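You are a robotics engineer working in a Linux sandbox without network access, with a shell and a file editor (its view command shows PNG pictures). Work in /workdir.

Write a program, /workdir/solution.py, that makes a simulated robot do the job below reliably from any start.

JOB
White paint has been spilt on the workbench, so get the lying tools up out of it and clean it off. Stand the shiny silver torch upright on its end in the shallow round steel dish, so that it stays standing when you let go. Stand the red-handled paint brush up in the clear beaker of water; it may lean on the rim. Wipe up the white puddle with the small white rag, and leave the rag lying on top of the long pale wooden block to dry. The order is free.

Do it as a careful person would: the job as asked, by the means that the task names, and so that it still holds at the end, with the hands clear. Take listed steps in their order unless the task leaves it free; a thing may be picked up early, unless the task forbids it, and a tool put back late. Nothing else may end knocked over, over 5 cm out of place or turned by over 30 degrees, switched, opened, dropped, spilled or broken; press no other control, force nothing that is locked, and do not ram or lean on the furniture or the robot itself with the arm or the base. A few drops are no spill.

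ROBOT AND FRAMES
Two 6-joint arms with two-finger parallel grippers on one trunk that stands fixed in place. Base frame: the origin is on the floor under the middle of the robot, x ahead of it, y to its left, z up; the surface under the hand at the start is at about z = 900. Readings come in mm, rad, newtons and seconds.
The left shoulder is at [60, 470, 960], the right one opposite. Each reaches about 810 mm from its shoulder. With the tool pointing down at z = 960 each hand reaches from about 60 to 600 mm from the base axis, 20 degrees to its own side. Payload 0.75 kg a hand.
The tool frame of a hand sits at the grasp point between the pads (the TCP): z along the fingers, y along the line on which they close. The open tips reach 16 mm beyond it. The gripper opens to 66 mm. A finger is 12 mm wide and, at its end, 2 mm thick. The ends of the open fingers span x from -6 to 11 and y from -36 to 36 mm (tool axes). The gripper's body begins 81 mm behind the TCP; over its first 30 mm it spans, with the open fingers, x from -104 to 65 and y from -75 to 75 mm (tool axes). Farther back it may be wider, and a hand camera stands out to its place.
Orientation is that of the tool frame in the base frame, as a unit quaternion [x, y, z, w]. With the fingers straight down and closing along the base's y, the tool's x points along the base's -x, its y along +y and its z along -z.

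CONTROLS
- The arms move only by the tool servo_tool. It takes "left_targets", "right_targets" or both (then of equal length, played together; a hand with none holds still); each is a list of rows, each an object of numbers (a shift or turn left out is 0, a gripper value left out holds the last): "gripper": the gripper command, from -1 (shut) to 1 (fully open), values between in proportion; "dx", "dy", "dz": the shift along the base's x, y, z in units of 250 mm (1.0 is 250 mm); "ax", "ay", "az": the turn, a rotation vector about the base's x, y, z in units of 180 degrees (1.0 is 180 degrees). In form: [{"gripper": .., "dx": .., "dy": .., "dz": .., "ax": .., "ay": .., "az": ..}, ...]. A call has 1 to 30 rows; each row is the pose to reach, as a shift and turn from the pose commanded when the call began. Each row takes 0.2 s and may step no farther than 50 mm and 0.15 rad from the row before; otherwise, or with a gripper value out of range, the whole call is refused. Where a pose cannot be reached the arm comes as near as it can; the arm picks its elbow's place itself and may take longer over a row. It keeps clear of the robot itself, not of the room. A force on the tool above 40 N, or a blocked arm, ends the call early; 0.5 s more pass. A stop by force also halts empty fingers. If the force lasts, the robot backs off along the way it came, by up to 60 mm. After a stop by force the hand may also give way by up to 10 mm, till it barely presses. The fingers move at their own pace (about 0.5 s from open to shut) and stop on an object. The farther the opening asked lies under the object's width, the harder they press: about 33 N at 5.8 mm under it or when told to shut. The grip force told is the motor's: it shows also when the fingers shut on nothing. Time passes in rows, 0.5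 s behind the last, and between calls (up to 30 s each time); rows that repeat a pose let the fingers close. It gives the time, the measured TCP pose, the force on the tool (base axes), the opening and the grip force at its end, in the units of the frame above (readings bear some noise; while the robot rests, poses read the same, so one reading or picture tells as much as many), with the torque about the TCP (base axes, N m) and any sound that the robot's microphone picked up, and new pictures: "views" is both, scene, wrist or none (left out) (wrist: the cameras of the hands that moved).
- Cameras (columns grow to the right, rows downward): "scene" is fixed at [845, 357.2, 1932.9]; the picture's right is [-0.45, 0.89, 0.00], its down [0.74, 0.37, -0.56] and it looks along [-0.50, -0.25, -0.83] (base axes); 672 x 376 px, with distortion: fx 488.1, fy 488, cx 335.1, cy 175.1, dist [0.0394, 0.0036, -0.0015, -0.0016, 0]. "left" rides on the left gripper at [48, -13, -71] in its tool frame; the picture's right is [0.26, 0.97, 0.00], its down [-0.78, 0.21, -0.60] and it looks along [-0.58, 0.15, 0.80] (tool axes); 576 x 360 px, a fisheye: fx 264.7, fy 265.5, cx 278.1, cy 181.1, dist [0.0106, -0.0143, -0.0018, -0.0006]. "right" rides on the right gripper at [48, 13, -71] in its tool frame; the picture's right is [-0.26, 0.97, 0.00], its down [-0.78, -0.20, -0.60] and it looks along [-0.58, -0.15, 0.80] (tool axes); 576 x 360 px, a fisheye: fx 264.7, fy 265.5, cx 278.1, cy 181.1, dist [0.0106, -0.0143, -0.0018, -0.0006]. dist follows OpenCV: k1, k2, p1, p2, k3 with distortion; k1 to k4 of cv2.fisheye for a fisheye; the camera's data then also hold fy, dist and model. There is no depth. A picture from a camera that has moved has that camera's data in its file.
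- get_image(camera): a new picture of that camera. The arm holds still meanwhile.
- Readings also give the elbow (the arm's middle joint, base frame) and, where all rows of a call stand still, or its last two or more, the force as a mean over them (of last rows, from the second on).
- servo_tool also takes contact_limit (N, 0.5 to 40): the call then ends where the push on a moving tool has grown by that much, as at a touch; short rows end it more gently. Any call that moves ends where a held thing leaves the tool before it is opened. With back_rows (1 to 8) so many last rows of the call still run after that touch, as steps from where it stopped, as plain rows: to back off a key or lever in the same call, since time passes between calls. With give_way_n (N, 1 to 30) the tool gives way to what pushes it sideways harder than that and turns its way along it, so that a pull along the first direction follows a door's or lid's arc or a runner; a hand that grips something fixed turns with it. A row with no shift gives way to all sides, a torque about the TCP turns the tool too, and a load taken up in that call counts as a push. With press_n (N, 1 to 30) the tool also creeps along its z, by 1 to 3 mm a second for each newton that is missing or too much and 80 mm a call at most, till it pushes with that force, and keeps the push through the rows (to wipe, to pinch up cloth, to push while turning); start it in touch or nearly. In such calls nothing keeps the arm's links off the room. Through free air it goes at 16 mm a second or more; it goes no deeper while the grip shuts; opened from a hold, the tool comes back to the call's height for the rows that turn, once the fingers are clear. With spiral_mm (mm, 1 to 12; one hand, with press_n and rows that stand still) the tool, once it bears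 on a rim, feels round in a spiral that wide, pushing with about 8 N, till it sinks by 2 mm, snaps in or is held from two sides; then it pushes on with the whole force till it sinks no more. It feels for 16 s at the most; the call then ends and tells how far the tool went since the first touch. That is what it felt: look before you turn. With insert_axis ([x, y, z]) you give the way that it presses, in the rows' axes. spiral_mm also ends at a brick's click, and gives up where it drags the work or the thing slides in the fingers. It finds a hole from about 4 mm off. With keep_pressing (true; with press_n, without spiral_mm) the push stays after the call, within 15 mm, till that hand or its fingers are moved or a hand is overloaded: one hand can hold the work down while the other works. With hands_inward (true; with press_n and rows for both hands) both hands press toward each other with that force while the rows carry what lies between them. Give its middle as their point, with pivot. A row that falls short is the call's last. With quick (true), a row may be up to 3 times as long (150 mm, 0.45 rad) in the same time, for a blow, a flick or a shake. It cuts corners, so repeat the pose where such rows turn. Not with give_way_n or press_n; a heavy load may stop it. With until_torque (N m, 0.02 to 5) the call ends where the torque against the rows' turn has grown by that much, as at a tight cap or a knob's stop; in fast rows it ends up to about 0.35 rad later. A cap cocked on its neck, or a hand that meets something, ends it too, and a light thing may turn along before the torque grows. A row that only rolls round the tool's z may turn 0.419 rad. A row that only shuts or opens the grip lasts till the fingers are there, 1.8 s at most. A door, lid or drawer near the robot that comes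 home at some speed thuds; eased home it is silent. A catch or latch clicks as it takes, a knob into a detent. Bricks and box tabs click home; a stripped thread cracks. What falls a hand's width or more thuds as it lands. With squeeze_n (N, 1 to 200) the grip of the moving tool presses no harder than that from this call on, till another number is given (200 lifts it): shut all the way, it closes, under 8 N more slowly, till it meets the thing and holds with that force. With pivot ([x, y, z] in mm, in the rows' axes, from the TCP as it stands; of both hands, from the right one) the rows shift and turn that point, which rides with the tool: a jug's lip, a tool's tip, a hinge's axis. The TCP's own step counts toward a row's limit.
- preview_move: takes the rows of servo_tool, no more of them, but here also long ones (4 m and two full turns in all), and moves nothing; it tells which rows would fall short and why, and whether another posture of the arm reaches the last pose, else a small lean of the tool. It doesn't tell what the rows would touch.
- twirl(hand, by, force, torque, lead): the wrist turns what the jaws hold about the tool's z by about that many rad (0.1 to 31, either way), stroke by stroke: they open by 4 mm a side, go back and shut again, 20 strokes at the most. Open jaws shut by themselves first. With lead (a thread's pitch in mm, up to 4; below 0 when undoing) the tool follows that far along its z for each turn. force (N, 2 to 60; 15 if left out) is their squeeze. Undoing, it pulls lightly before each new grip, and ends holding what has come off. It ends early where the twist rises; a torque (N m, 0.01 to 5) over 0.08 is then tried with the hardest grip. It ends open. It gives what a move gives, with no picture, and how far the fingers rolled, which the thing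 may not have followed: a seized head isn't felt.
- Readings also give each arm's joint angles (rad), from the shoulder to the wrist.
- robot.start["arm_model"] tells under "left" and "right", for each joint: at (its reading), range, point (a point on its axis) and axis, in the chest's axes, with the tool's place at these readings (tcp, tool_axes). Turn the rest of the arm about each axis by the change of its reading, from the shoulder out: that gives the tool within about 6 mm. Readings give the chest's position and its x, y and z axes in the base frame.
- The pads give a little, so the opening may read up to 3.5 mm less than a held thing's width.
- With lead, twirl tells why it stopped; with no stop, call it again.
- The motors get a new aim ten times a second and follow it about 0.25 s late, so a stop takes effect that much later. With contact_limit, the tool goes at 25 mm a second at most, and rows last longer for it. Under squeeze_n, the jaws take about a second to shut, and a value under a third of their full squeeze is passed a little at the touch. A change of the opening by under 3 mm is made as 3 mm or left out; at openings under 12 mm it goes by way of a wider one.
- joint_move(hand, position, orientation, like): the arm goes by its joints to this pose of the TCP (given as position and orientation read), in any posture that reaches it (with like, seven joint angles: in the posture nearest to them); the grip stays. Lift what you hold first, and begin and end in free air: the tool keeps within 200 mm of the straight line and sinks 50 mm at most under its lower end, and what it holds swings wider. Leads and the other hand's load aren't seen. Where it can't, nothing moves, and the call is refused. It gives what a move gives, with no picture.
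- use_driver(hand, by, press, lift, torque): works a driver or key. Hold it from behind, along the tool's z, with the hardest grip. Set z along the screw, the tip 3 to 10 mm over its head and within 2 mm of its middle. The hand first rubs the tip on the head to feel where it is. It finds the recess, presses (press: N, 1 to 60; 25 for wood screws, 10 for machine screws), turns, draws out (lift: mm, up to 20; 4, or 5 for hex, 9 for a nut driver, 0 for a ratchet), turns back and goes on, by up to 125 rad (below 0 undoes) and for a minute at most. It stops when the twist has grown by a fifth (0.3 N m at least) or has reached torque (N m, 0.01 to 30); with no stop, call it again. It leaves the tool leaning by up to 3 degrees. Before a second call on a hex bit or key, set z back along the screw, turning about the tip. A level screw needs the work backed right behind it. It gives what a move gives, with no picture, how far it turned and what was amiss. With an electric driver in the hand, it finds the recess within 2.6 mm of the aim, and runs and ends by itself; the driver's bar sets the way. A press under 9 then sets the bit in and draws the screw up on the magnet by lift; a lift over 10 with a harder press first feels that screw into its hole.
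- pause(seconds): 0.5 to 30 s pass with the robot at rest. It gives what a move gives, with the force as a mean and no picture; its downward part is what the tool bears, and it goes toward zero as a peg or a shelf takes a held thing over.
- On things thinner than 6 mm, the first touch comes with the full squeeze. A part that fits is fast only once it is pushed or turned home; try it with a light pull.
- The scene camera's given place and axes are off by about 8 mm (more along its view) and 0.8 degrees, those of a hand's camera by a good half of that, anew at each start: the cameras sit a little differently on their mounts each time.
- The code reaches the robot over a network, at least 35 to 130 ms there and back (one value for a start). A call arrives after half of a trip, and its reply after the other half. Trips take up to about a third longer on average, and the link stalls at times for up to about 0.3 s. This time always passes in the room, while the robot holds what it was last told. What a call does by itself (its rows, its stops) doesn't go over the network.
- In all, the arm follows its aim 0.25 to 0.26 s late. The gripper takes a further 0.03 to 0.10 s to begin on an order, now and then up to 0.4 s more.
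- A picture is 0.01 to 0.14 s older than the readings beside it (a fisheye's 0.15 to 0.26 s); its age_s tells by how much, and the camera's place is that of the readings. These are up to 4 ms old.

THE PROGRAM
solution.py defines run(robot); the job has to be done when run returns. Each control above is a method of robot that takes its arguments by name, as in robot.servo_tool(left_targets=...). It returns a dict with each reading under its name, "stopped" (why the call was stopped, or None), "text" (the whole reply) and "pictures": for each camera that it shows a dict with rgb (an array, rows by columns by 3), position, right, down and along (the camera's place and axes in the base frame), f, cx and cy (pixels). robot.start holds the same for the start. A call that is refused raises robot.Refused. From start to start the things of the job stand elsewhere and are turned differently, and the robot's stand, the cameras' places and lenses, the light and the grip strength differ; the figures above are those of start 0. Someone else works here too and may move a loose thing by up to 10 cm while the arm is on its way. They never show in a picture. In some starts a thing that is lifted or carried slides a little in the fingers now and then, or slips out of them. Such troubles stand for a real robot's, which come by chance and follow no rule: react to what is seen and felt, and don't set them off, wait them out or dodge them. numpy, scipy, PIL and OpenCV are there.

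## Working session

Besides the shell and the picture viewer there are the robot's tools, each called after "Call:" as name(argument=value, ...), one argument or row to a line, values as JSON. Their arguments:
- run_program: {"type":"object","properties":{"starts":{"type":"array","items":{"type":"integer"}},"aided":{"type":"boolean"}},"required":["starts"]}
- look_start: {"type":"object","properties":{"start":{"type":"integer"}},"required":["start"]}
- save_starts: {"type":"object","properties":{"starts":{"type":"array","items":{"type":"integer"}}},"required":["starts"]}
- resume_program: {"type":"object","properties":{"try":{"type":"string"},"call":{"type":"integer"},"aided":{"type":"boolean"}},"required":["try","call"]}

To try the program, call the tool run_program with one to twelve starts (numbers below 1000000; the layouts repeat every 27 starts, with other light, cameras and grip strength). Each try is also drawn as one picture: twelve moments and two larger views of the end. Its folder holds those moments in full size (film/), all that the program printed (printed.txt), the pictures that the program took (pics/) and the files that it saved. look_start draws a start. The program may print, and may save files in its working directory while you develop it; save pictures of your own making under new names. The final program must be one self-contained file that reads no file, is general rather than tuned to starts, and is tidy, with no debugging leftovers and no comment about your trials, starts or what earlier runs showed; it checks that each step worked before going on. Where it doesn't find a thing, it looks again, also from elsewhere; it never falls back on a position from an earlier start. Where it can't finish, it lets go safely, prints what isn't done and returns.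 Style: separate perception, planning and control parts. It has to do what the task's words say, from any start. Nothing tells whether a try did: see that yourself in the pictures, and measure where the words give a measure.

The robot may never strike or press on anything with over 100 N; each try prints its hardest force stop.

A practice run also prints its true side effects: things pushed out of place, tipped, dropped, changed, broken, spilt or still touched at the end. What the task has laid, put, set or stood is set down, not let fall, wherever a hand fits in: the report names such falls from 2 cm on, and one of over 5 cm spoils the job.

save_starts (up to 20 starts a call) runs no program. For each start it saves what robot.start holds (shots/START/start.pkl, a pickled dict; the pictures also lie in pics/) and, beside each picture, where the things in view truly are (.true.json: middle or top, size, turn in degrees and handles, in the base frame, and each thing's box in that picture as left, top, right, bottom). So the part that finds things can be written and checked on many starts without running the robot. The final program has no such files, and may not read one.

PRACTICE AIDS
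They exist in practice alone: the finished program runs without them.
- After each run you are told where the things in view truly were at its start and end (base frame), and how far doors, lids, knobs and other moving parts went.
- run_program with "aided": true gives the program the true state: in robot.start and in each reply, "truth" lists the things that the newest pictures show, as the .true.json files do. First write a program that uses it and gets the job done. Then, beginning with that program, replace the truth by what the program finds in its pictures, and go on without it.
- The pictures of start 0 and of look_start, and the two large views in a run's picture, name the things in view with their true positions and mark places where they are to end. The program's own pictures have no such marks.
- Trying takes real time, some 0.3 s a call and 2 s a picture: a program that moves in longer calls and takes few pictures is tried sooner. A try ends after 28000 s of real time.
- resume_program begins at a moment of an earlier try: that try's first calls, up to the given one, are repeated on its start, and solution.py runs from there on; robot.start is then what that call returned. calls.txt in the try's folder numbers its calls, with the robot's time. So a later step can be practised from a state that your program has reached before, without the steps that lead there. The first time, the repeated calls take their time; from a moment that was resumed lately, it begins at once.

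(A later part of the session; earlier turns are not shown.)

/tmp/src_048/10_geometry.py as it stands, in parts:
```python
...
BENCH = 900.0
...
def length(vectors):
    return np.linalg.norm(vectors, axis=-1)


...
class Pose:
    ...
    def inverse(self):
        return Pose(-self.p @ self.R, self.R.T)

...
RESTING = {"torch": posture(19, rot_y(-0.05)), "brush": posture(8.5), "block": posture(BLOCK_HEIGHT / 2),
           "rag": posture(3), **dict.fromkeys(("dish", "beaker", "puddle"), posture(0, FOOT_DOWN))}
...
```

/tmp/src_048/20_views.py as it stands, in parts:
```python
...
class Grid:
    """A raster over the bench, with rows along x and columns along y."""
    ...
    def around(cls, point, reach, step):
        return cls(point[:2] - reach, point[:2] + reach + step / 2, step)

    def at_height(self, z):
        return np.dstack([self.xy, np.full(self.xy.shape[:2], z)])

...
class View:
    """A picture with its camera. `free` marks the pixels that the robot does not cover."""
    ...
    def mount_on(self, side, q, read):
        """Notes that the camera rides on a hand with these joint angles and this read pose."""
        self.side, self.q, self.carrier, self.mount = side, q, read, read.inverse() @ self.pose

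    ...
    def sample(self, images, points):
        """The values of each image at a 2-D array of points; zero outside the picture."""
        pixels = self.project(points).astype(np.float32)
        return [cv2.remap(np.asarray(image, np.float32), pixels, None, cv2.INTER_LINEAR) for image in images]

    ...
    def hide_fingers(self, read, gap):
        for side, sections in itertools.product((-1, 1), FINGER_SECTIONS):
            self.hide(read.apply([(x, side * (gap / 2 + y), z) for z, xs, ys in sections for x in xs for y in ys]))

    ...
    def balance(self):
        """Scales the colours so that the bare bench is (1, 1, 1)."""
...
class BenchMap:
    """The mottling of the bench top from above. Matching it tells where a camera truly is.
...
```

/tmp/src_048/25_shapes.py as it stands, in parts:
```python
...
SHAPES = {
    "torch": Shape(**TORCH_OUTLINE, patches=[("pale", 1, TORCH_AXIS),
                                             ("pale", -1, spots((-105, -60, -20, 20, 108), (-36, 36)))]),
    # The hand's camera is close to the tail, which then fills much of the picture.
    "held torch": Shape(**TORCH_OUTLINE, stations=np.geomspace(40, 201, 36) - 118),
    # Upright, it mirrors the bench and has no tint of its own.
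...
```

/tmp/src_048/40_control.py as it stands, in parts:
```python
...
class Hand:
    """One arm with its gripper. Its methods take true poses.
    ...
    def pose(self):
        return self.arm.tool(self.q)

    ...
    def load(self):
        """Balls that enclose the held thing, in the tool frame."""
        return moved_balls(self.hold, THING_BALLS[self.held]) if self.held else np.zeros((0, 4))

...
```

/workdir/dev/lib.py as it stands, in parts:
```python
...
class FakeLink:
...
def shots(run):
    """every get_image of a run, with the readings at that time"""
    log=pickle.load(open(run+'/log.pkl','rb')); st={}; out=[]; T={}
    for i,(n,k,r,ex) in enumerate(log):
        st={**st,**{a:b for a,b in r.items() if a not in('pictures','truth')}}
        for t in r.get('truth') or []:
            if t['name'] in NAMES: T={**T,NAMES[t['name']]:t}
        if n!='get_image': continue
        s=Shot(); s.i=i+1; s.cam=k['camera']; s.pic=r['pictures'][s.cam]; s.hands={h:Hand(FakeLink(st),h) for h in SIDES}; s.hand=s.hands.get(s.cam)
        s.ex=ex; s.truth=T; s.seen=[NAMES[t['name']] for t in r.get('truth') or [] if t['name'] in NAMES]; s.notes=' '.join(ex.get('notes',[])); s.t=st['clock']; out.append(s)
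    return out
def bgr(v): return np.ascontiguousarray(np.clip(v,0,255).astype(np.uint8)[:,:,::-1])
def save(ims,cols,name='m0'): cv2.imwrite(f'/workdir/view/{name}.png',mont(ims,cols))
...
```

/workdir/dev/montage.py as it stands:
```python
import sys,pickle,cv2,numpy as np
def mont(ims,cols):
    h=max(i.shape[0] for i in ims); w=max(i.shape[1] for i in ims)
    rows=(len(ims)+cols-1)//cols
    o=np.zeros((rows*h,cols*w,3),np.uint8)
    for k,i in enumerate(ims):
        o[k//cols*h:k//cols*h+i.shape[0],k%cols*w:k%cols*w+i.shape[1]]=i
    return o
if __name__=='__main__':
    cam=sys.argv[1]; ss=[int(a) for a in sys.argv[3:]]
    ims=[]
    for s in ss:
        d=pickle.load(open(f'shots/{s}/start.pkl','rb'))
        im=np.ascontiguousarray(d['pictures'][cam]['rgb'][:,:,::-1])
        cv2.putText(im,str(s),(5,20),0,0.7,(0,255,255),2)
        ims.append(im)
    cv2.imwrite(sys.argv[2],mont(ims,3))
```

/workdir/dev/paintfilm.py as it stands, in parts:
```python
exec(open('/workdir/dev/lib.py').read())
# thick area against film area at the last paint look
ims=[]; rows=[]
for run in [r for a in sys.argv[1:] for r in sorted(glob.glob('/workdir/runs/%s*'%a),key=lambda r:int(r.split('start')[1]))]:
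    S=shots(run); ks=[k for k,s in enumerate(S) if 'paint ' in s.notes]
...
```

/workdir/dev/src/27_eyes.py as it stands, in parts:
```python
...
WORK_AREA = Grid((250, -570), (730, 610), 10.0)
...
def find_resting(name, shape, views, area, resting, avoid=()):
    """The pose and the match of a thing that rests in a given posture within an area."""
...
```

Call:
run_program(
  starts=[107,108,109,110,111,112],
)

```text
start 107: the program ran to its end; ended at 805 s after 377 calls; force stops 0; side effects: none; picture: runs/058_start107/film.png
truly, at the start (base frame, mm): torch middle [354.0, 159.0, 922.0], turned 107.0 degrees; steel parts dish middle [556.0, 53.0, 921.0], turned 176.0 degrees; paint brush middle [460.0, -375.0, 908.0], turned -152.0 degrees; water beaker middle [388.0, -209.0, 960.0], turned -86.0 degrees; white rag middle [495.0, 191.0, 903.0], its own corners [[442.0, 207.0, 903.0], [514.0, 143.0, 903.0], [547.0, 173.0, 903.0], [475.0, 237.0, 903.0]], 100% lying open; maple offcut middle [392.0, 454.0, 910.0], turned 87.0 degrees; sanding block middle [528.0, -589.0, 910.0], turned -42.0 degrees; black meter plug middle [597.0, -720.0, 967.0], turned -86.0 degrees; guitar neck middle [104.0, -821.0, 992.0], turned -21.0 degrees; spare knob middle [654.0, -574.0, 912.0], turned -50.0 degrees; red meter plug middle [606.0, -738.0, 967.0], turned -86.0 degrees
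truly, at the end (base frame, mm): torch middle [555.0, 43.0, 996.0], turned -67.0 degrees; steel parts dish middle [556.0, 53.0, 921.0], turned 176.0 degrees; paint brush middle [400.0, -185.0, 1002.0], turned -119.0 degrees; water beaker middle [388.0, -209.0, 960.0], turned -86.0 degrees; white rag middle [393.0, 463.0, 924.0], its own corners [[374.0, 510.0, 923.0], [366.0, 426.0, 923.0], [404.0, 416.0, 923.0], [417.0, 502.0, 923.0]], 99% lying open; maple offcut middle [392.0, 454.0, 910.0], turned 87.0 degrees; old bridge plate middle [500.0, 450.0, 906.0], turned -90.0 degrees; sanding block middle [528.0, -589.0, 910.0], turned -42.0 degrees; dull control plate middle [590.0, 430.0, 901.0], turned -95.0 degrees; guitar neck middle [104.0, -821.0, 992.0], turned -21.0 degrees; inner neck holder bar middle [159.0, -857.0, 1020.0], turned to -0.0 degrees (shut 0.0, open 110.0)
truly, parts that move: cleaner start key slides from 0 (shut) to 2 (open) mm: -0 at the start, -0 to -0 on the way, -0 at the end; cleaner lid turns from 0 (shut) to 105 (open) degrees: -0 at the start, -0 to -0 on the way, -0 at the end; buffing wheel turns from 0 (shut) to 360 (open) degrees: 0 at the start, 0 to 0 on the way, 0 at the end; kitchen scale tare button slides from 0 (shut) to 2 (open) mm: -0 at the start, -0 to -0 on the way, -0 at the end; inner neck holder bar turns from 0 (shut) to 110 (open) degrees: -0 at the start, -0 to -0 on the way, -0 at the end; buffer power key slides from 0 (shut) to 2 (open) mm: -0 at the start, -0 to -0 on the way, -0 at the end; multimeter dial turns from 0 (shut) to 180 (open) degrees: 0 at the start, 0 to 0 on the way, 0 at the end; red tool case lid turns from 0 (shut) to 115 (open) degrees: -0 at the start, -0 to -0 on the way, -0 at the end
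Setback: the brush slipped in the fingers.
The rag took no more paint: 10% of the puddle's area is left.

start 108: the program ran to its end; ended at 682 s after 310 calls; force stops 0; side effects: none; picture: runs/058_start108/film.png
truly, at the start (base frame, mm): torch middle [336.0, 98.0, 922.0], turned -74.0 degrees; steel parts dish middle [525.0, 92.0, 921.0], turned -100.0 degrees; paint brush middle [343.0, -238.0, 908.0], turned 171.0 degrees; water beaker middle [453.0, -102.0, 960.0], turned 68.0 degrees; white rag middle [495.0, 241.0, 903.0], its own corners [[442.0, 257.0, 903.0], [514.0, 193.0, 903.0], [547.0, 223.0, 903.0], [475.0, 287.0, 903.0]], 100% lying open; maple offcut middle [374.0, 509.0, 910.0], turned -11.0 degrees; sanding block middle [528.0, -539.0, 910.0], turned -42.0 degrees; inner neck holder bar middle [159.0, -807.0, 1020.0], turned to -0.0 degrees (shut 0.0, open 110.0); guitar neck middle [104.0, -771.0, 992.0], turned -21.0 degrees; black meter plug middle [597.0, -670.0, 967.0], turned -86.0 degrees; red meter plug middle [606.0, -688.0, 967.0], turned -86.0 degrees; high E guitar string middle [224.0, -824.0, 944.0]; B guitar string middle [200.0, -821.0, 941.0]; G guitar string middle [182.0, -815.0, 933.0]; D guitar string middle [177.0, -820.0, 930.0]; spare knob middle [654.0, -524.0, 912.0], turned -50.0 degrees
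truly, at the end (base frame, mm): torch middle [518.0, 89.0, 996.0], turned -2.0 degrees; steel parts dish middle [525.0, 92.0, 921.0], turned -100.0 degrees; paint brush middle [476.0, -91.0, 1002.0], turned -154.0 degrees; water beaker middle [452.0, -102.0, 960.0], turned 69.0 degrees; white rag middle [363.0, 513.0, 924.0], its own corners [[321.0, 495.0, 923.0], [386.0, 483.0, 923.0], [411.0, 517.0, 923.0], [328.0, 538.0, 923.0]], 87% lying open; maple offcut middle [374.0, 509.0, 910.0], turned -11.0 degrees; old bridge plate middle [500.0, 500.0, 906.0], turned -90.0 degrees; sanding block middle [528.0, -539.0, 910.0], turned -42.0 degrees; inner neck holder bar middle [159.0, -807.0, 1020.0], turned to -0.0 degrees (shut 0.0, open 110.0); guitar neck middle [104.0, -771.0, 992.0], turned -21.0 degrees; dull control plate middle [590.0, 480.0, 901.0], turned -95.0 degrees; black meter plug middle [597.0, -670.0, 967.0], turned -86.0 degrees; high E guitar string middle [224.0, -824.0, 944.0]; B guitar string middle [200.0, -821.0, 941.0]
truly, parts that move: inner neck holder bar turns from 0 (shut) to 110 (open) degrees: -0 at the start, -0 to -0 on the way, -0 at the end; cleaner start key slides from 0 (shut) to 2 (open) mm: -0 at the start, -0 to -0 on the way, -0 at the end; cleaner lid turns from 0 (shut) to 105 (open) degrees: -0 at the start, -0 to -0 on the way, -0 at the end; buffing wheel turns from 0 (shut) to 360 (open) degrees: 0 at the start, 0 to 0 on the way, 0 at the end; buffer power key slides from 0 (shut) to 2 (open) mm: -0 at the start, -0 to -0 on the way, -0 at the end; peg winder handle turns from 0 (shut) to 360 (open) degrees: 0 at the start, 0 to 0 on the way, 0 at the end; kitchen scale tare button slides from 0 (shut) to 2 (open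) mm: -0 at the start, -0 to -0 on the way, -0 at the end; multimeter dial turns from 0 (shut) to 180 (open) degrees: 0 at the start, 0 to 0 on the way, 0 at the end
The rag took no more paint: 4% of the puddle's area is left.

start 109: the program ran to its end; ended at 909 s after 416 calls; force stops 0; side effects: none; picture: runs/058_start109/film.png
truly, at the start (base frame, mm): torch middle [395.0, 132.0, 922.0], turned 108.0 degrees; steel parts dish middle [609.0, 85.0, 921.0], turned 1.0 degrees; paint brush middle [381.0, -341.0, 908.0], turned 66.0 degrees; water beaker middle [473.0, -156.0, 960.0], turned 17.0 degrees; white rag middle [545.0, 241.0, 903.0], its own corners [[492.0, 257.0, 903.0], [564.0, 193.0, 903.0], [597.0, 223.0, 903.0], [525.0, 287.0, 903.0]], 100% lying open; maple offcut middle [384.0, 408.0, 910.0], turned 1.0 degrees; guitar neck middle [154.0, -771.0, 992.0], turned -21.0 degrees; inner neck holder bar middle [209.0, -807.0, 1020.0], turned to -0.0 degrees (shut 0.0, open 110.0); sanding block middle [578.0, -539.0, 910.0], turned -42.0 degrees; sixth tuning peg middle [-14.0, -662.0, 975.0], turned to 0.0 degrees (shut 0.0, open 360.0); high E guitar string middle [274.0, -824.0, 944.0]; B guitar string middle [250.0, -821.0, 941.0]; G guitar string middle [232.0, -815.0, 933.0]; D guitar string middle [227.0, -820.0, 930.0]; A guitar string middle [232.0, -833.0, 932.0]; low E guitar string middle [242.0, -842.0, 934.0]
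truly, at the end (base frame, mm): torch middle [605.0, 88.0, 996.0], turned -45.0 degrees; steel parts dish middle [609.0, 85.0, 921.0], turned 1.0 degrees; paint brush middle [499.0, -153.0, 1002.0], turned -175.0 degrees; water beaker middle [473.0, -156.0, 960.0], turned 17.0 degrees; white rag middle [376.0, 406.0, 925.0], its own corners [[332.0, 386.0, 923.0], [413.0, 383.0, 923.0], [420.0, 425.0, 923.0], [337.0, 429.0, 923.0]], 84% lying open; maple offcut middle [384.0, 408.0, 910.0], turned 1.0 degrees; guitar neck middle [154.0, -771.0, 992.0], turned -21.0 degrees; inner neck holder bar middle [209.0, -807.0, 1020.0], turned to -0.0 degrees (shut 0.0, open 110.0); sixth tuning peg middle [-14.0, -662.0, 975.0], turned to 0.0 degrees (shut 0.0, open 360.0); old bridge plate middle [550.0, 500.0, 906.0], turned -90.0 degrees; outer neck holder bar middle [45.0, -746.0, 980.0], turned to 0.6 degrees (shut 0.0, open 110.0); sanding block middle [578.0, -539.0, 910.0], turned -42.0 degrees; high E guitar string middle [274.0, -824.0, 944.0]; B guitar string middle [250.0, -821.0, 941.0]; G guitar string middle [232.0, -815.0, 933.0]; fifth tuning peg middle [-49.0, -651.0, 966.0], turned to 0.0 degrees (shut 0.0, open 360.0)
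truly, parts that move: inner neck holder bar turns from 0 (shut) to 110 (open) degrees: -0 at the start, -0 to -0 on the way, -0 at the end; sixth tuning peg turns from 0 (shut) to 360 (open) degrees: 0 at the start, 0 to 0 on the way, 0 at the end; fifth tuning peg turns from 0 (shut) to 360 (open) degrees: 0 at the start, 0 to 0 on the way, 0 at the end; outer neck holder bar turns from 0 (shut) to 110 (open) degrees: 0.6 at the start, 0.6 to 0.6 on the way, 0.6 at the end; cleaner start key slides from 0 (shut) to 2 (open) mm: -0 at the start, -0 to -0 on the way, -0 at the end; buffing wheel turns from 0 (shut) to 360 (open) degrees: 0 at the start, 0 to 0 on the way, 0 at the end; cleaner lid turns from 0 (shut) to 105 (open) degrees: -0 at the start, -0 to -0 on the way, -0 at the end; kitchen scale tare button slides from 0 (shut) to 2 (open) mm: -0 at the start, -0 to -0 on the way, -0 at the end
The rag took no more paint: 12% of the puddle's area is left.

start 110: the program ran to its end; ended at 828 s after 373 calls; force stops 0; side effects: none; picture: runs/058_start110/film.png
truly, at the start (base frame, mm): torch middle [314.0, 272.0, 922.0], turned 82.0 degrees; steel parts dish middle [495.0, 85.0, 921.0], turned 176.0 degrees; paint brush middle [362.0, -384.0, 908.0], turned 130.0 degrees; water beaker middle [456.0, -91.0, 960.0], turned 92.0 degrees; white rag middle [495.0, 241.0, 903.0], its own corners [[442.0, 257.0, 903.0], [514.0, 193.0, 903.0], [547.0, 223.0, 903.0], [475.0, 287.0, 903.0]], 100% lying open; maple offcut middle [302.0, 467.0, 910.0], turned -59.0 degrees; sanding block middle [528.0, -539.0, 910.0], turned -42.0 degrees; inner neck holder bar middle [159.0, -807.0, 1020.0], turned to -0.0 degrees (shut 0.0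, open 110.0); guitar neck middle [104.0, -771.0, 992.0], turned -21.0 degrees; black meter plug middle [597.0, -670.0, 967.0], turned -86.0 degrees; red meter plug middle [606.0, -688.0, 967.0], turned -86.0 degrees; high E guitar string middle [224.0, -824.0, 944.0]; B guitar string middle [200.0, -821.0, 941.0]; G guitar string middle [182.0, -815.0, 933.0]; D guitar string middle [177.0, -820.0, 930.0]; spare knob middle [654.0, -524.0, 912.0], turned -50.0 degrees
truly, at the end (base frame, mm): torch middle [492.0, 76.0, 996.0], turned -54.0 degrees; steel parts dish middle [495.0, 85.0, 921.0], turned 176.0 degrees; paint brush middle [480.0, -80.0, 1002.0], turned -155.0 degrees; water beaker middle [456.0, -91.0, 960.0], turned 92.0 degrees; white rag middle [295.0, 479.0, 925.0], its own corners [[258.0, 500.0, 923.0], [287.0, 443.0, 923.0], [321.0, 442.0, 923.0], [295.0, 522.0, 923.0]], 70% lying open; maple offcut middle [302.0, 467.0, 910.0], turned -59.0 degrees; old bridge plate middle [500.0, 500.0, 906.0], turned -90.0 degrees; sanding block middle [528.0, -539.0, 910.0], turned -42.0 degrees; inner neck holder bar middle [159.0, -807.0, 1020.0], turned to -0.0 degrees (shut 0.0, open 110.0); guitar neck middle [104.0, -771.0, 992.0], turned -21.0 degrees; dull control plate middle [590.0, 480.0, 901.0], turned -95.0 degrees; black meter plug middle [597.0, -670.0, 967.0], turned -86.0 degrees; high E guitar string middle [224.0, -824.0, 944.0]; B guitar string middle [200.0, -821.0, 941.0]; G guitar string middle [182.0, -815.0, 933.0]
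truly, parts that move: inner neck holder bar turns from 0 (shut) to 110 (open) degrees: -0 at the start, -0 to -0 on the way, -0 at the end; cleaner start key slides from 0 (shut) to 2 (open) mm: -0 at the start, -0 to -0 on the way, -0 at the end; cleaner lid turns from 0 (shut) to 105 (open) degrees: -0 at the start, -0 to -0 on the way, -0 at the end; buffing wheel turns from 0 (shut) to 360 (open) degrees: 0 at the start, 0 to 0 on the way, 0 at the end; kitchen scale tare button slides from 0 (shut) to 2 (open) mm: -0 at the start, -0 to -0 on the way, -0 at the end; buffer power key slides from 0 (shut) to 2 (open) mm: -0 at the start, -0 to -0 on the way, -0 at the end; multimeter dial turns from 0 (shut) to 180 (open) degrees: 0 at the start, 0 to 0 on the way, 0 at the end; red tool case lid turns from 0 (shut) to 115 (open) degrees: -0 at the start, -0 to -0 on the way, -0 at the end
The rag took no more paint: 17% of the puddle's area is left.

start 111: the program ran to its end; ended at 925 s after 388 calls; force stops 0; side effects: none; picture: runs/058_start111/film.png
truly, at the start (base frame, mm): torch middle [392.0, 215.0, 922.0], turned 65.0 degrees; steel parts dish middle [619.0, 94.0, 921.0], turned -95.0 degrees; paint brush middle [406.0, -328.0, 908.0], turned -57.0 degrees; water beaker middle [481.0, -70.0, 960.0], turned -96.0 degrees; white rag middle [545.0, 241.0, 903.0], its own corners [[492.0, 257.0, 903.0], [564.0, 193.0, 903.0], [597.0, 223.0, 903.0], [525.0, 287.0, 903.0]], 100% lying open; maple offcut middle [351.0, 403.0, 910.0], turned 54.0 degrees; guitar neck middle [154.0, -771.0, 992.0], turned -21.0 degrees; inner neck holder bar middle [209.0, -807.0, 1020.0], turned to -0.0 degrees (shut 0.0, open 110.0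); sanding block middle [578.0, -539.0, 910.0], turned -42.0 degrees; high E guitar string middle [274.0, -824.0, 944.0]; B guitar string middle [250.0, -821.0, 941.0]; G guitar string middle [232.0, -815.0, 933.0]; outer neck holder bar middle [45.0, -746.0, 980.0], turned to 0.6 degrees (shut 0.0, open 110.0); D guitar string middle [227.0, -820.0, 930.0]; A guitar string middle [232.0, -833.0, 932.0]; low E guitar string middle [242.0, -842.0, 934.0]
truly, at the end (base frame, mm): torch middle [618.0, 99.0, 996.0], turned -42.0 degrees; steel parts dish middle [619.0, 94.0, 921.0], turned -95.0 degrees; paint brush middle [494.0, -47.0, 1002.0], turned -119.0 degrees; water beaker middle [481.0, -70.0, 960.0], turned -95.0 degrees; white rag middle [348.0, 398.0, 925.0], its own corners [[344.0, 349.0, 923.0], [388.0, 418.0, 923.0], [359.0, 442.0, 923.0], [310.0, 376.0, 923.0]], 84% lying open; maple offcut middle [351.0, 403.0, 910.0], turned 54.0 degrees; guitar neck middle [154.0, -771.0, 992.0], turned -21.0 degrees; inner neck holder bar middle [209.0, -807.0, 1020.0], turned to -0.0 degrees (shut 0.0, open 110.0); old bridge plate middle [550.0, 500.0, 906.0], turned -90.0 degrees; sanding block middle [578.0, -539.0, 910.0], turned -42.0 degrees; outer neck holder bar middle [45.0, -746.0, 980.0], turned to 0.6 degrees (shut 0.0, open 110.0); high E guitar string middle [274.0, -824.0, 944.0]; B guitar string middle [250.0, -821.0, 941.0]; G guitar string middle [232.0, -815.0, 933.0]; D guitar string middle [227.0, -820.0, 930.0]
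truly, parts that move: inner neck holder bar turns from 0 (shut) to 110 (open) degrees: -0 at the start, -0 to -0 on the way, -0 at the end; outer neck holder bar turns from 0 (shut) to 110 (open) degrees: 0.6 at the start, 0.6 to 0.6 on the way, 0.6 at the end; cleaner start key slides from 0 (shut) to 2 (open) mm: -0 at the start, -0 to -0 on the way, -0 at the end; cleaner lid turns from 0 (shut) to 105 (open) degrees: -0 at the start, -0 to -0 on the way, -0 at the end; buffing wheel turns from 0 (shut) to 360 (open) degrees: 0 at the start, 0 to 0 on the way, 0 at the end; kitchen scale tare button slides from 0 (shut) to 2 (open) mm: -0 at the start, -0 to -0 on the way, -0 at the end; multimeter dial turns from 0 (shut) to 180 (open) degrees: 0 at the start, 0 to 0 on the way, 0 at the end
Setback: the brush slipped in the fingers.
The rag took no more paint: 14% of the puddle's area is left.

start 112: the program ran to its end; ended at 834 s after 365 calls; force stops 0; side effects: none; picture: runs/058_start112/film.png
truly, at the start (base frame, mm): torch middle [360.0, 228.0, 922.0], turned -86.0 degrees; steel parts dish middle [587.0, 100.0, 921.0], turned 78.0 degrees; paint brush middle [410.0, -408.0, 908.0], turned 89.0 degrees; water beaker middle [519.0, -62.0, 960.0], turned 93.0 degrees; white rag middle [545.0, 241.0, 903.0], its own corners [[492.0, 257.0, 903.0], [564.0, 193.0, 903.0], [597.0, 223.0, 903.0], [525.0, 287.0, 903.0]], 100% lying open; maple offcut middle [437.0, 415.0, 910.0], turned 54.0 degrees; guitar neck middle [154.0, -771.0, 992.0], turned -21.0 degrees; inner neck holder bar middle [209.0, -807.0, 1020.0], turned to -0.0 degrees (shut 0.0, open 110.0); sanding block middle [578.0, -539.0, 910.0], turned -42.0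 degrees; high E guitar string middle [274.0, -824.0, 944.0]; B guitar string middle [250.0, -821.0, 941.0]; outer neck holder bar middle [45.0, -746.0, 980.0], turned to 0.6 degrees (shut 0.0, open 110.0); G guitar string middle [232.0, -815.0, 933.0]; D guitar string middle [227.0, -820.0, 930.0]; A guitar string middle [232.0, -833.0, 932.0]; low E guitar string middle [242.0, -842.0, 934.0]
truly, at the end (base frame, mm): torch middle [583.0, 106.0, 996.0], turned -2.0 degrees; steel parts dish middle [587.0, 100.0, 921.0], turned 78.0 degrees; paint brush middle [541.0, -53.0, 1002.0], turned -158.0 degrees; water beaker middle [516.0, -63.0, 960.0], turned 93.0 degrees; white rag middle [445.0, 423.0, 924.0], its own corners [[451.0, 471.0, 923.0], [405.0, 410.0, 923.0], [427.0, 376.0, 923.0], [485.0, 442.0, 923.0]], 92% lying open; maple offcut middle [437.0, 415.0, 910.0], turned 54.0 degrees; guitar neck middle [154.0, -771.0, 992.0], turned -21.0 degrees; inner neck holder bar middle [209.0, -807.0, 1020.0], turned to -0.0 degrees (shut 0.0, open 110.0); old bridge plate middle [550.0, 500.0, 906.0], turned -90.0 degrees; sanding block middle [578.0, -539.0, 910.0], turned -42.0 degrees; outer neck holder bar middle [45.0, -746.0, 980.0], turned to 0.6 degrees (shut 0.0, open 110.0); high E guitar string middle [274.0, -824.0, 944.0]; B guitar string middle [250.0, -821.0, 941.0]; G guitar string middle [232.0, -815.0, 933.0]; D guitar string middle [227.0, -820.0, 930.0]
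truly, parts that move: inner neck holder bar turns from 0 (shut) to 110 (open) degrees: -0 at the start, -0 to -0 on the way, -0 at the end; outer neck holder bar turns from 0 (shut) to 110 (open) degrees: 0.6 at the start, 0.6 to 0.6 on the way, 0.6 at the end; cleaner start key slides from 0 (shut) to 2 (open) mm: -0 at the start, -0 to -0 on the way, -0 at the end; cleaner lid turns from 0 (shut) to 105 (open) degrees: -0 at the start, -0 to -0 on the way, -0 at the end; buffing wheel turns from 0 (shut) to 360 (open) degrees: 0 at the start, 0 to 0 on the way, 0 at the end; kitchen scale tare button slides from 0 (shut) to 2 (open) mm: -0 at the start, -0 to -0 on the way, -0 at the end; multimeter dial turns from 0 (shut) to 180 (open) degrees: 0 at the start, 0 to 0 on the way, 0 at the end; red tool case lid turns from 0 (shut) to 115 (open) degrees: -0 at the start, -0 to -0 on the way, -0 at the end
The rag took no more paint: 8% of the puddle's area is left.
```

```bash
cd /workdir; cat > /tmp/t62.py <<'EOF'
exec(open('/workdir/dev/lib.py').read())
import os
from multiprocessing import Pool
s0=pickle.load(open('/workdir/shots/0/start.pkl','rb'))
def job(run):
    run='/workdir/runs/'+run+'/pics/'
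    def view(n):
        j=json.load(open(run+n+'.json')); j['rgb']=cv2.imread(run+n+'.png')[...,::-1]; v=View(j)
        side=n.split('_')[1]
        if side!='scene':
            h=Hand(FakeLink(s0),side); m=h.read.inverse()@View(s0['pictures'][side]).pose
            read=v.pose@m.inverse(); v.mount_on(side,h.q,read); v.hide_fingers(read,66)
        v.balance(); return v
    names=sorted(f[:-4] for f in os.listdir(run) if f.endswith('png'))
    idx=[i for i,n in enumerate(names) if 'scene' in n and [x.split('_')[1] for x in names[i+1:i+5]]==['left','left','right','right']]
    out=[]
    first=[view(x) for x in names[idx[0]:idx[0]+5]]; BenchMap(first)
    P,m=find_resting('puddle',SHAPES['puddle'],first,WORK_AREA,RESTING['puddle'])
    last=[view(x) for x in names[idx[-1]:idx[-1]+5]]; BenchMap(last)
    g=Grid.around(P.p,80,1.0)
    for vs in (first,last):
        v=min(vs[1:],key=lambda v:length((v.pose.p-P.p)[:2])+1000*(v.sample([v.free],g.at_height(BENCH))[0].mean()<0.7))
        im=bgr(v.sample([v.colour*50],g.at_height(BENCH))[0]); cv2.putText(im,run.split('start')[1].split('/')[0],(2,12),0,.42,(0,255,255)); out.append(im)
    return out
runs=['057_start%d'%i for i in range(101,107)]+['058_start%d'%i for i in range(107,113)]
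with Pool(2) as p: r=p.map(job,runs)
save([im for o in r for im in o],8)
EOF
OMP_NUM_THREADS=1 python /tmp/t62.py
```

```text
(no output)
```

View /workdir/view/m0.png

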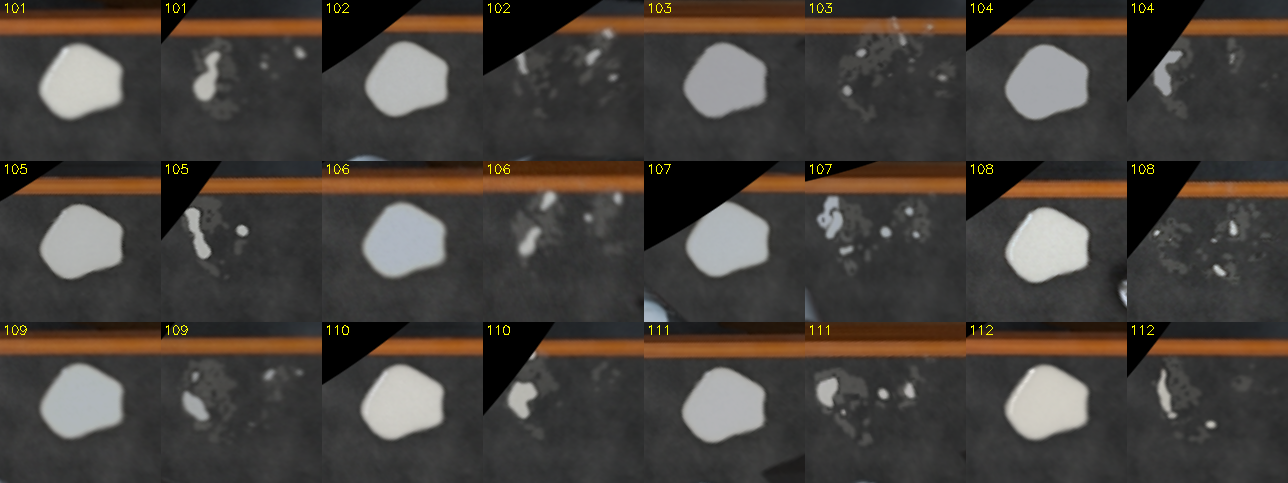

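View /workdir/runs/058_start107/film.png

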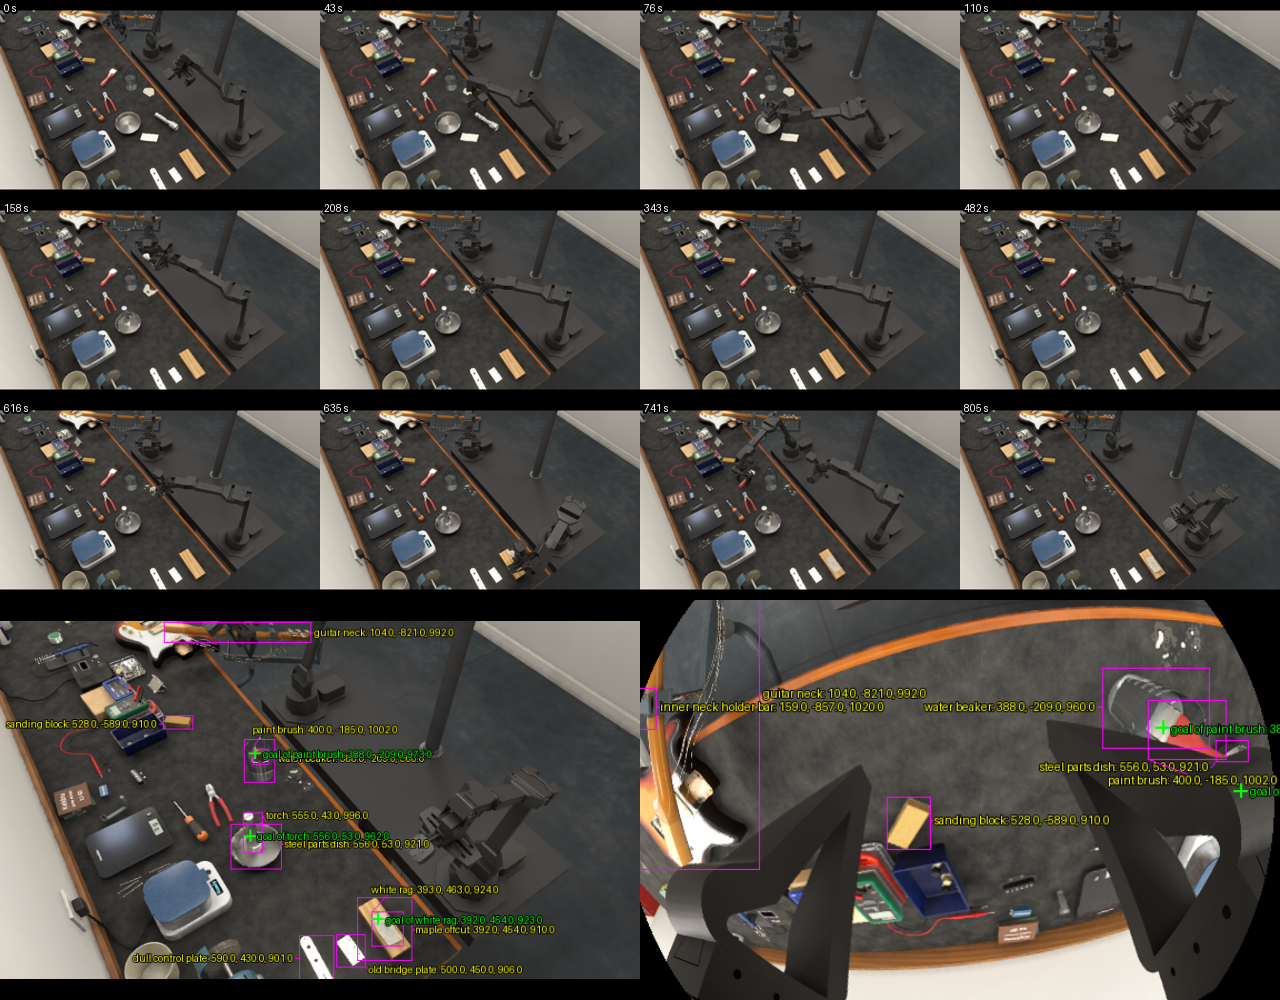

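```bash
cd /workdir; for r in 058_start107 058_start111; do echo == $r; ls runs/$r/pics | grep png | tr '\n' ' ' | tail -c 700; echo; done; sed -n 1,3p runs/058_start107/calls.txt | cut -c1-200; cat dev/pics.py; grep -n "slipped in the fingers" -B22 -A6 dev/src/40_control.py
```

```text
== 058_start107
cene.png 170_right.png 171_scene.png 183_right.png 184_scene.png 198_right.png 199_scene.png 213_right.png 214_scene.png 227_right.png 228_scene.png 241_right.png 242_scene.png 254_right.png 255_scene.png 269_right.png 270_scene.png 282_right.png 283_scene.png 288_left.png 289_right.png 290_scene.png 293_left.png 294_right.png 295_scene.png 299_left.png 300_right.png 301_scene.png 312_left.png 320_right.png 323_right.png 339_scene.png 342_left.png 345_left.png 349_right.png 352_right.png 358_right.png 361_right.png 370_right.png 375_right.png 376_left.png 377_scene.png 380_right.png 383_right.png 386_right.png 392_right.png 398_scene.png 401_left.png 404_left.png 408_right.png 411_right.png 
== 058_start111
ght.png 186_scene.png 196_right.png 197_scene.png 209_right.png 210_scene.png 220_right.png 221_scene.png 233_right.png 234_scene.png 245_right.png 246_scene.png 256_right.png 257_scene.png 267_right.png 268_scene.png 280_right.png 281_scene.png 291_right.png 292_scene.png 305_right.png 306_scene.png 310_left.png 311_right.png 312_scene.png 323_left.png 329_right.png 333_right.png 349_scene.png 352_left.png 355_left.png 359_right.png 362_right.png 367_right.png 372_right.png 380_right.png 386_right.png 387_left.png 388_scene.png 391_right.png 392_left.png 393_scene.png 397_right.png 400_right.png 403_right.png 409_right.png 415_scene.png 418_left.png 421_left.png 425_right.png 428_right.png 
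1 1.0 s servo_tool
2 2.0 s servo_tool
3 4.8 s servo_tool
exec(open('/workdir/dev/lib.py').read())
# pics.py cols scale RUN:i,j,k RUN:...   (notes call numbers; nearest get_image at or after)
cols=int(sys.argv[1]); k=float(sys.argv[2]); ims=[]
for a in sys.argv[3:]:
    run,idx=a.split(':'); S=shots('/workdir/runs/'+run)
    for i in idx.split(','):
        s=[s for s in S if s.i>=int(i)][0]; im=cv2.resize(bgr(s.pic['rgb']),None,fx=k,fy=k,interpolation=cv2.INTER_AREA if k<1 else cv2.INTER_CUBIC)
        cv2.putText(im,'%s %d %s t%d'%(run,s.i,s.cam,s.t),(4,14),0,.45,(0,255,255)); ims.append(im)
save(ims,cols)
81-
82-    @property
83-    def load(self):
84-        """Balls that enclose the held thing, in the tool frame."""
85-        return moved_balls(self.hold, THING_BALLS[self.held]) if self.held else np.zeros((0, 4))
86-
87-    def balls(self):
88-        return np.vstack([self.arm.balls(self.q), moved_balls(self.pose, self.load)])
89-
90-    def grips(self, name):
91-        """Tells whether the shut fingers stand as far apart as this thing is wide."""
92-        least, most = GRIPPED_WIDTHS[name]
93-        return least < self.gap < most
94-
95-    def _servo(self, rows, **options):
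96-        """Plays rows, and tells whether they were stopped."""
97-        gripped = self.held and self.grips(self.held)
98-        stopped = self.link.call("servo_tool", **{f"{self.side}_targets": rows}, **options)["stopped"] or ""
99-        if stopped:
100-            self.lead = np.zeros(6)
101-        if gripped and ("left the tool" in stopped or not self.grips(self.held)):
102-            self.link.rest(1.0)
103:            raise Setback(f"the {self.held} slipped in the fingers")
104-        return bool(stopped)
105-
106-    def _play_at(self, q):
107-        reach = length((arm_shape(self.side, q)[1] - SHOULDERS[self.side])[:2])
108-        return np.array([0.002, 0.004 + 3.5e-5 * reach, 0.009, 0.005, 0.006, 0.003])
109-
```

```bash
cd /workdir; sed -n 318,340p runs/058_start107/calls.txt | tr '\n' ';' | cut -c1-900; echo; sed -n 328,350p runs/058_start111/calls.txt | tr '\n' ';' | cut -c1-900; cat > /tmp/t63.py <<'EOF'
import sys,cv2; sys.path.insert(0,'/workdir/dev')
from montage import mont
ims=[]
for a in sys.argv[2:]:
    run,names=a.split(':')
    for n in names.split(','):
        im=cv2.resize(cv2.imread(f'/workdir/runs/{run}/pics/{n}.png'),(432,270),interpolation=cv2.INTER_AREA); cv2.putText(im,run[4:]+' '+n,(4,14),0,.45,(0,255,255)); ims.append(im)
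cv2.imwrite('/workdir/view/m0.png',mont(ims,int(sys.argv[1])))
EOF
python /tmp/t63.py 3 058_start107:320_right,323_right,358_right 058_start111:329_right,333_right,367_right
```

```text
318 717.2 s get_image;319 720.1 s servo_tool;320 726.5 s servo_tool;321 729.7 s servo_tool;322 732.7 s servo_tool;323 733.8 s pause;324 734.0 s get_image;325 735.9 s servo_tool;326 737.0 s pause;327 737.2 s get_image;328 738.7 s servo_tool;329 740.5 s servo_tool;330 741.4 s servo_tool;331 742.6 s servo_tool;332 744.0 s servo_tool;333 745.6 s servo_tool;334 746.8 s pause;335 746.9 s get_image;336 749.2 s servo_tool;337 754.3 s servo_tool;338 755.1 s servo_tool;339 756.3 s pause;340 756.4 s get_image;

328 850.9 s servo_tool;329 851.7 s servo_tool;330 852.5 s servo_tool;331 853.6 s pause;332 853.7 s get_image;333 855.2 s servo_tool;334 857.0 s servo_tool;335 857.8 s servo_tool;336 859.5 s servo_tool;337 860.7 s servo_tool;338 862.3 s servo_tool;339 863.4 s pause;340 863.5 s get_image;341 865.8 s servo_tool;342 871.0 s servo_tool;343 872.1 s servo_tool;344 873.2 s pause;345 873.3 s get_image;346 873.6 s get_image;347 873.8 s get_image;348 875.5 s servo_tool;349 876.6 s pause;350 876.7 s get_image;
```

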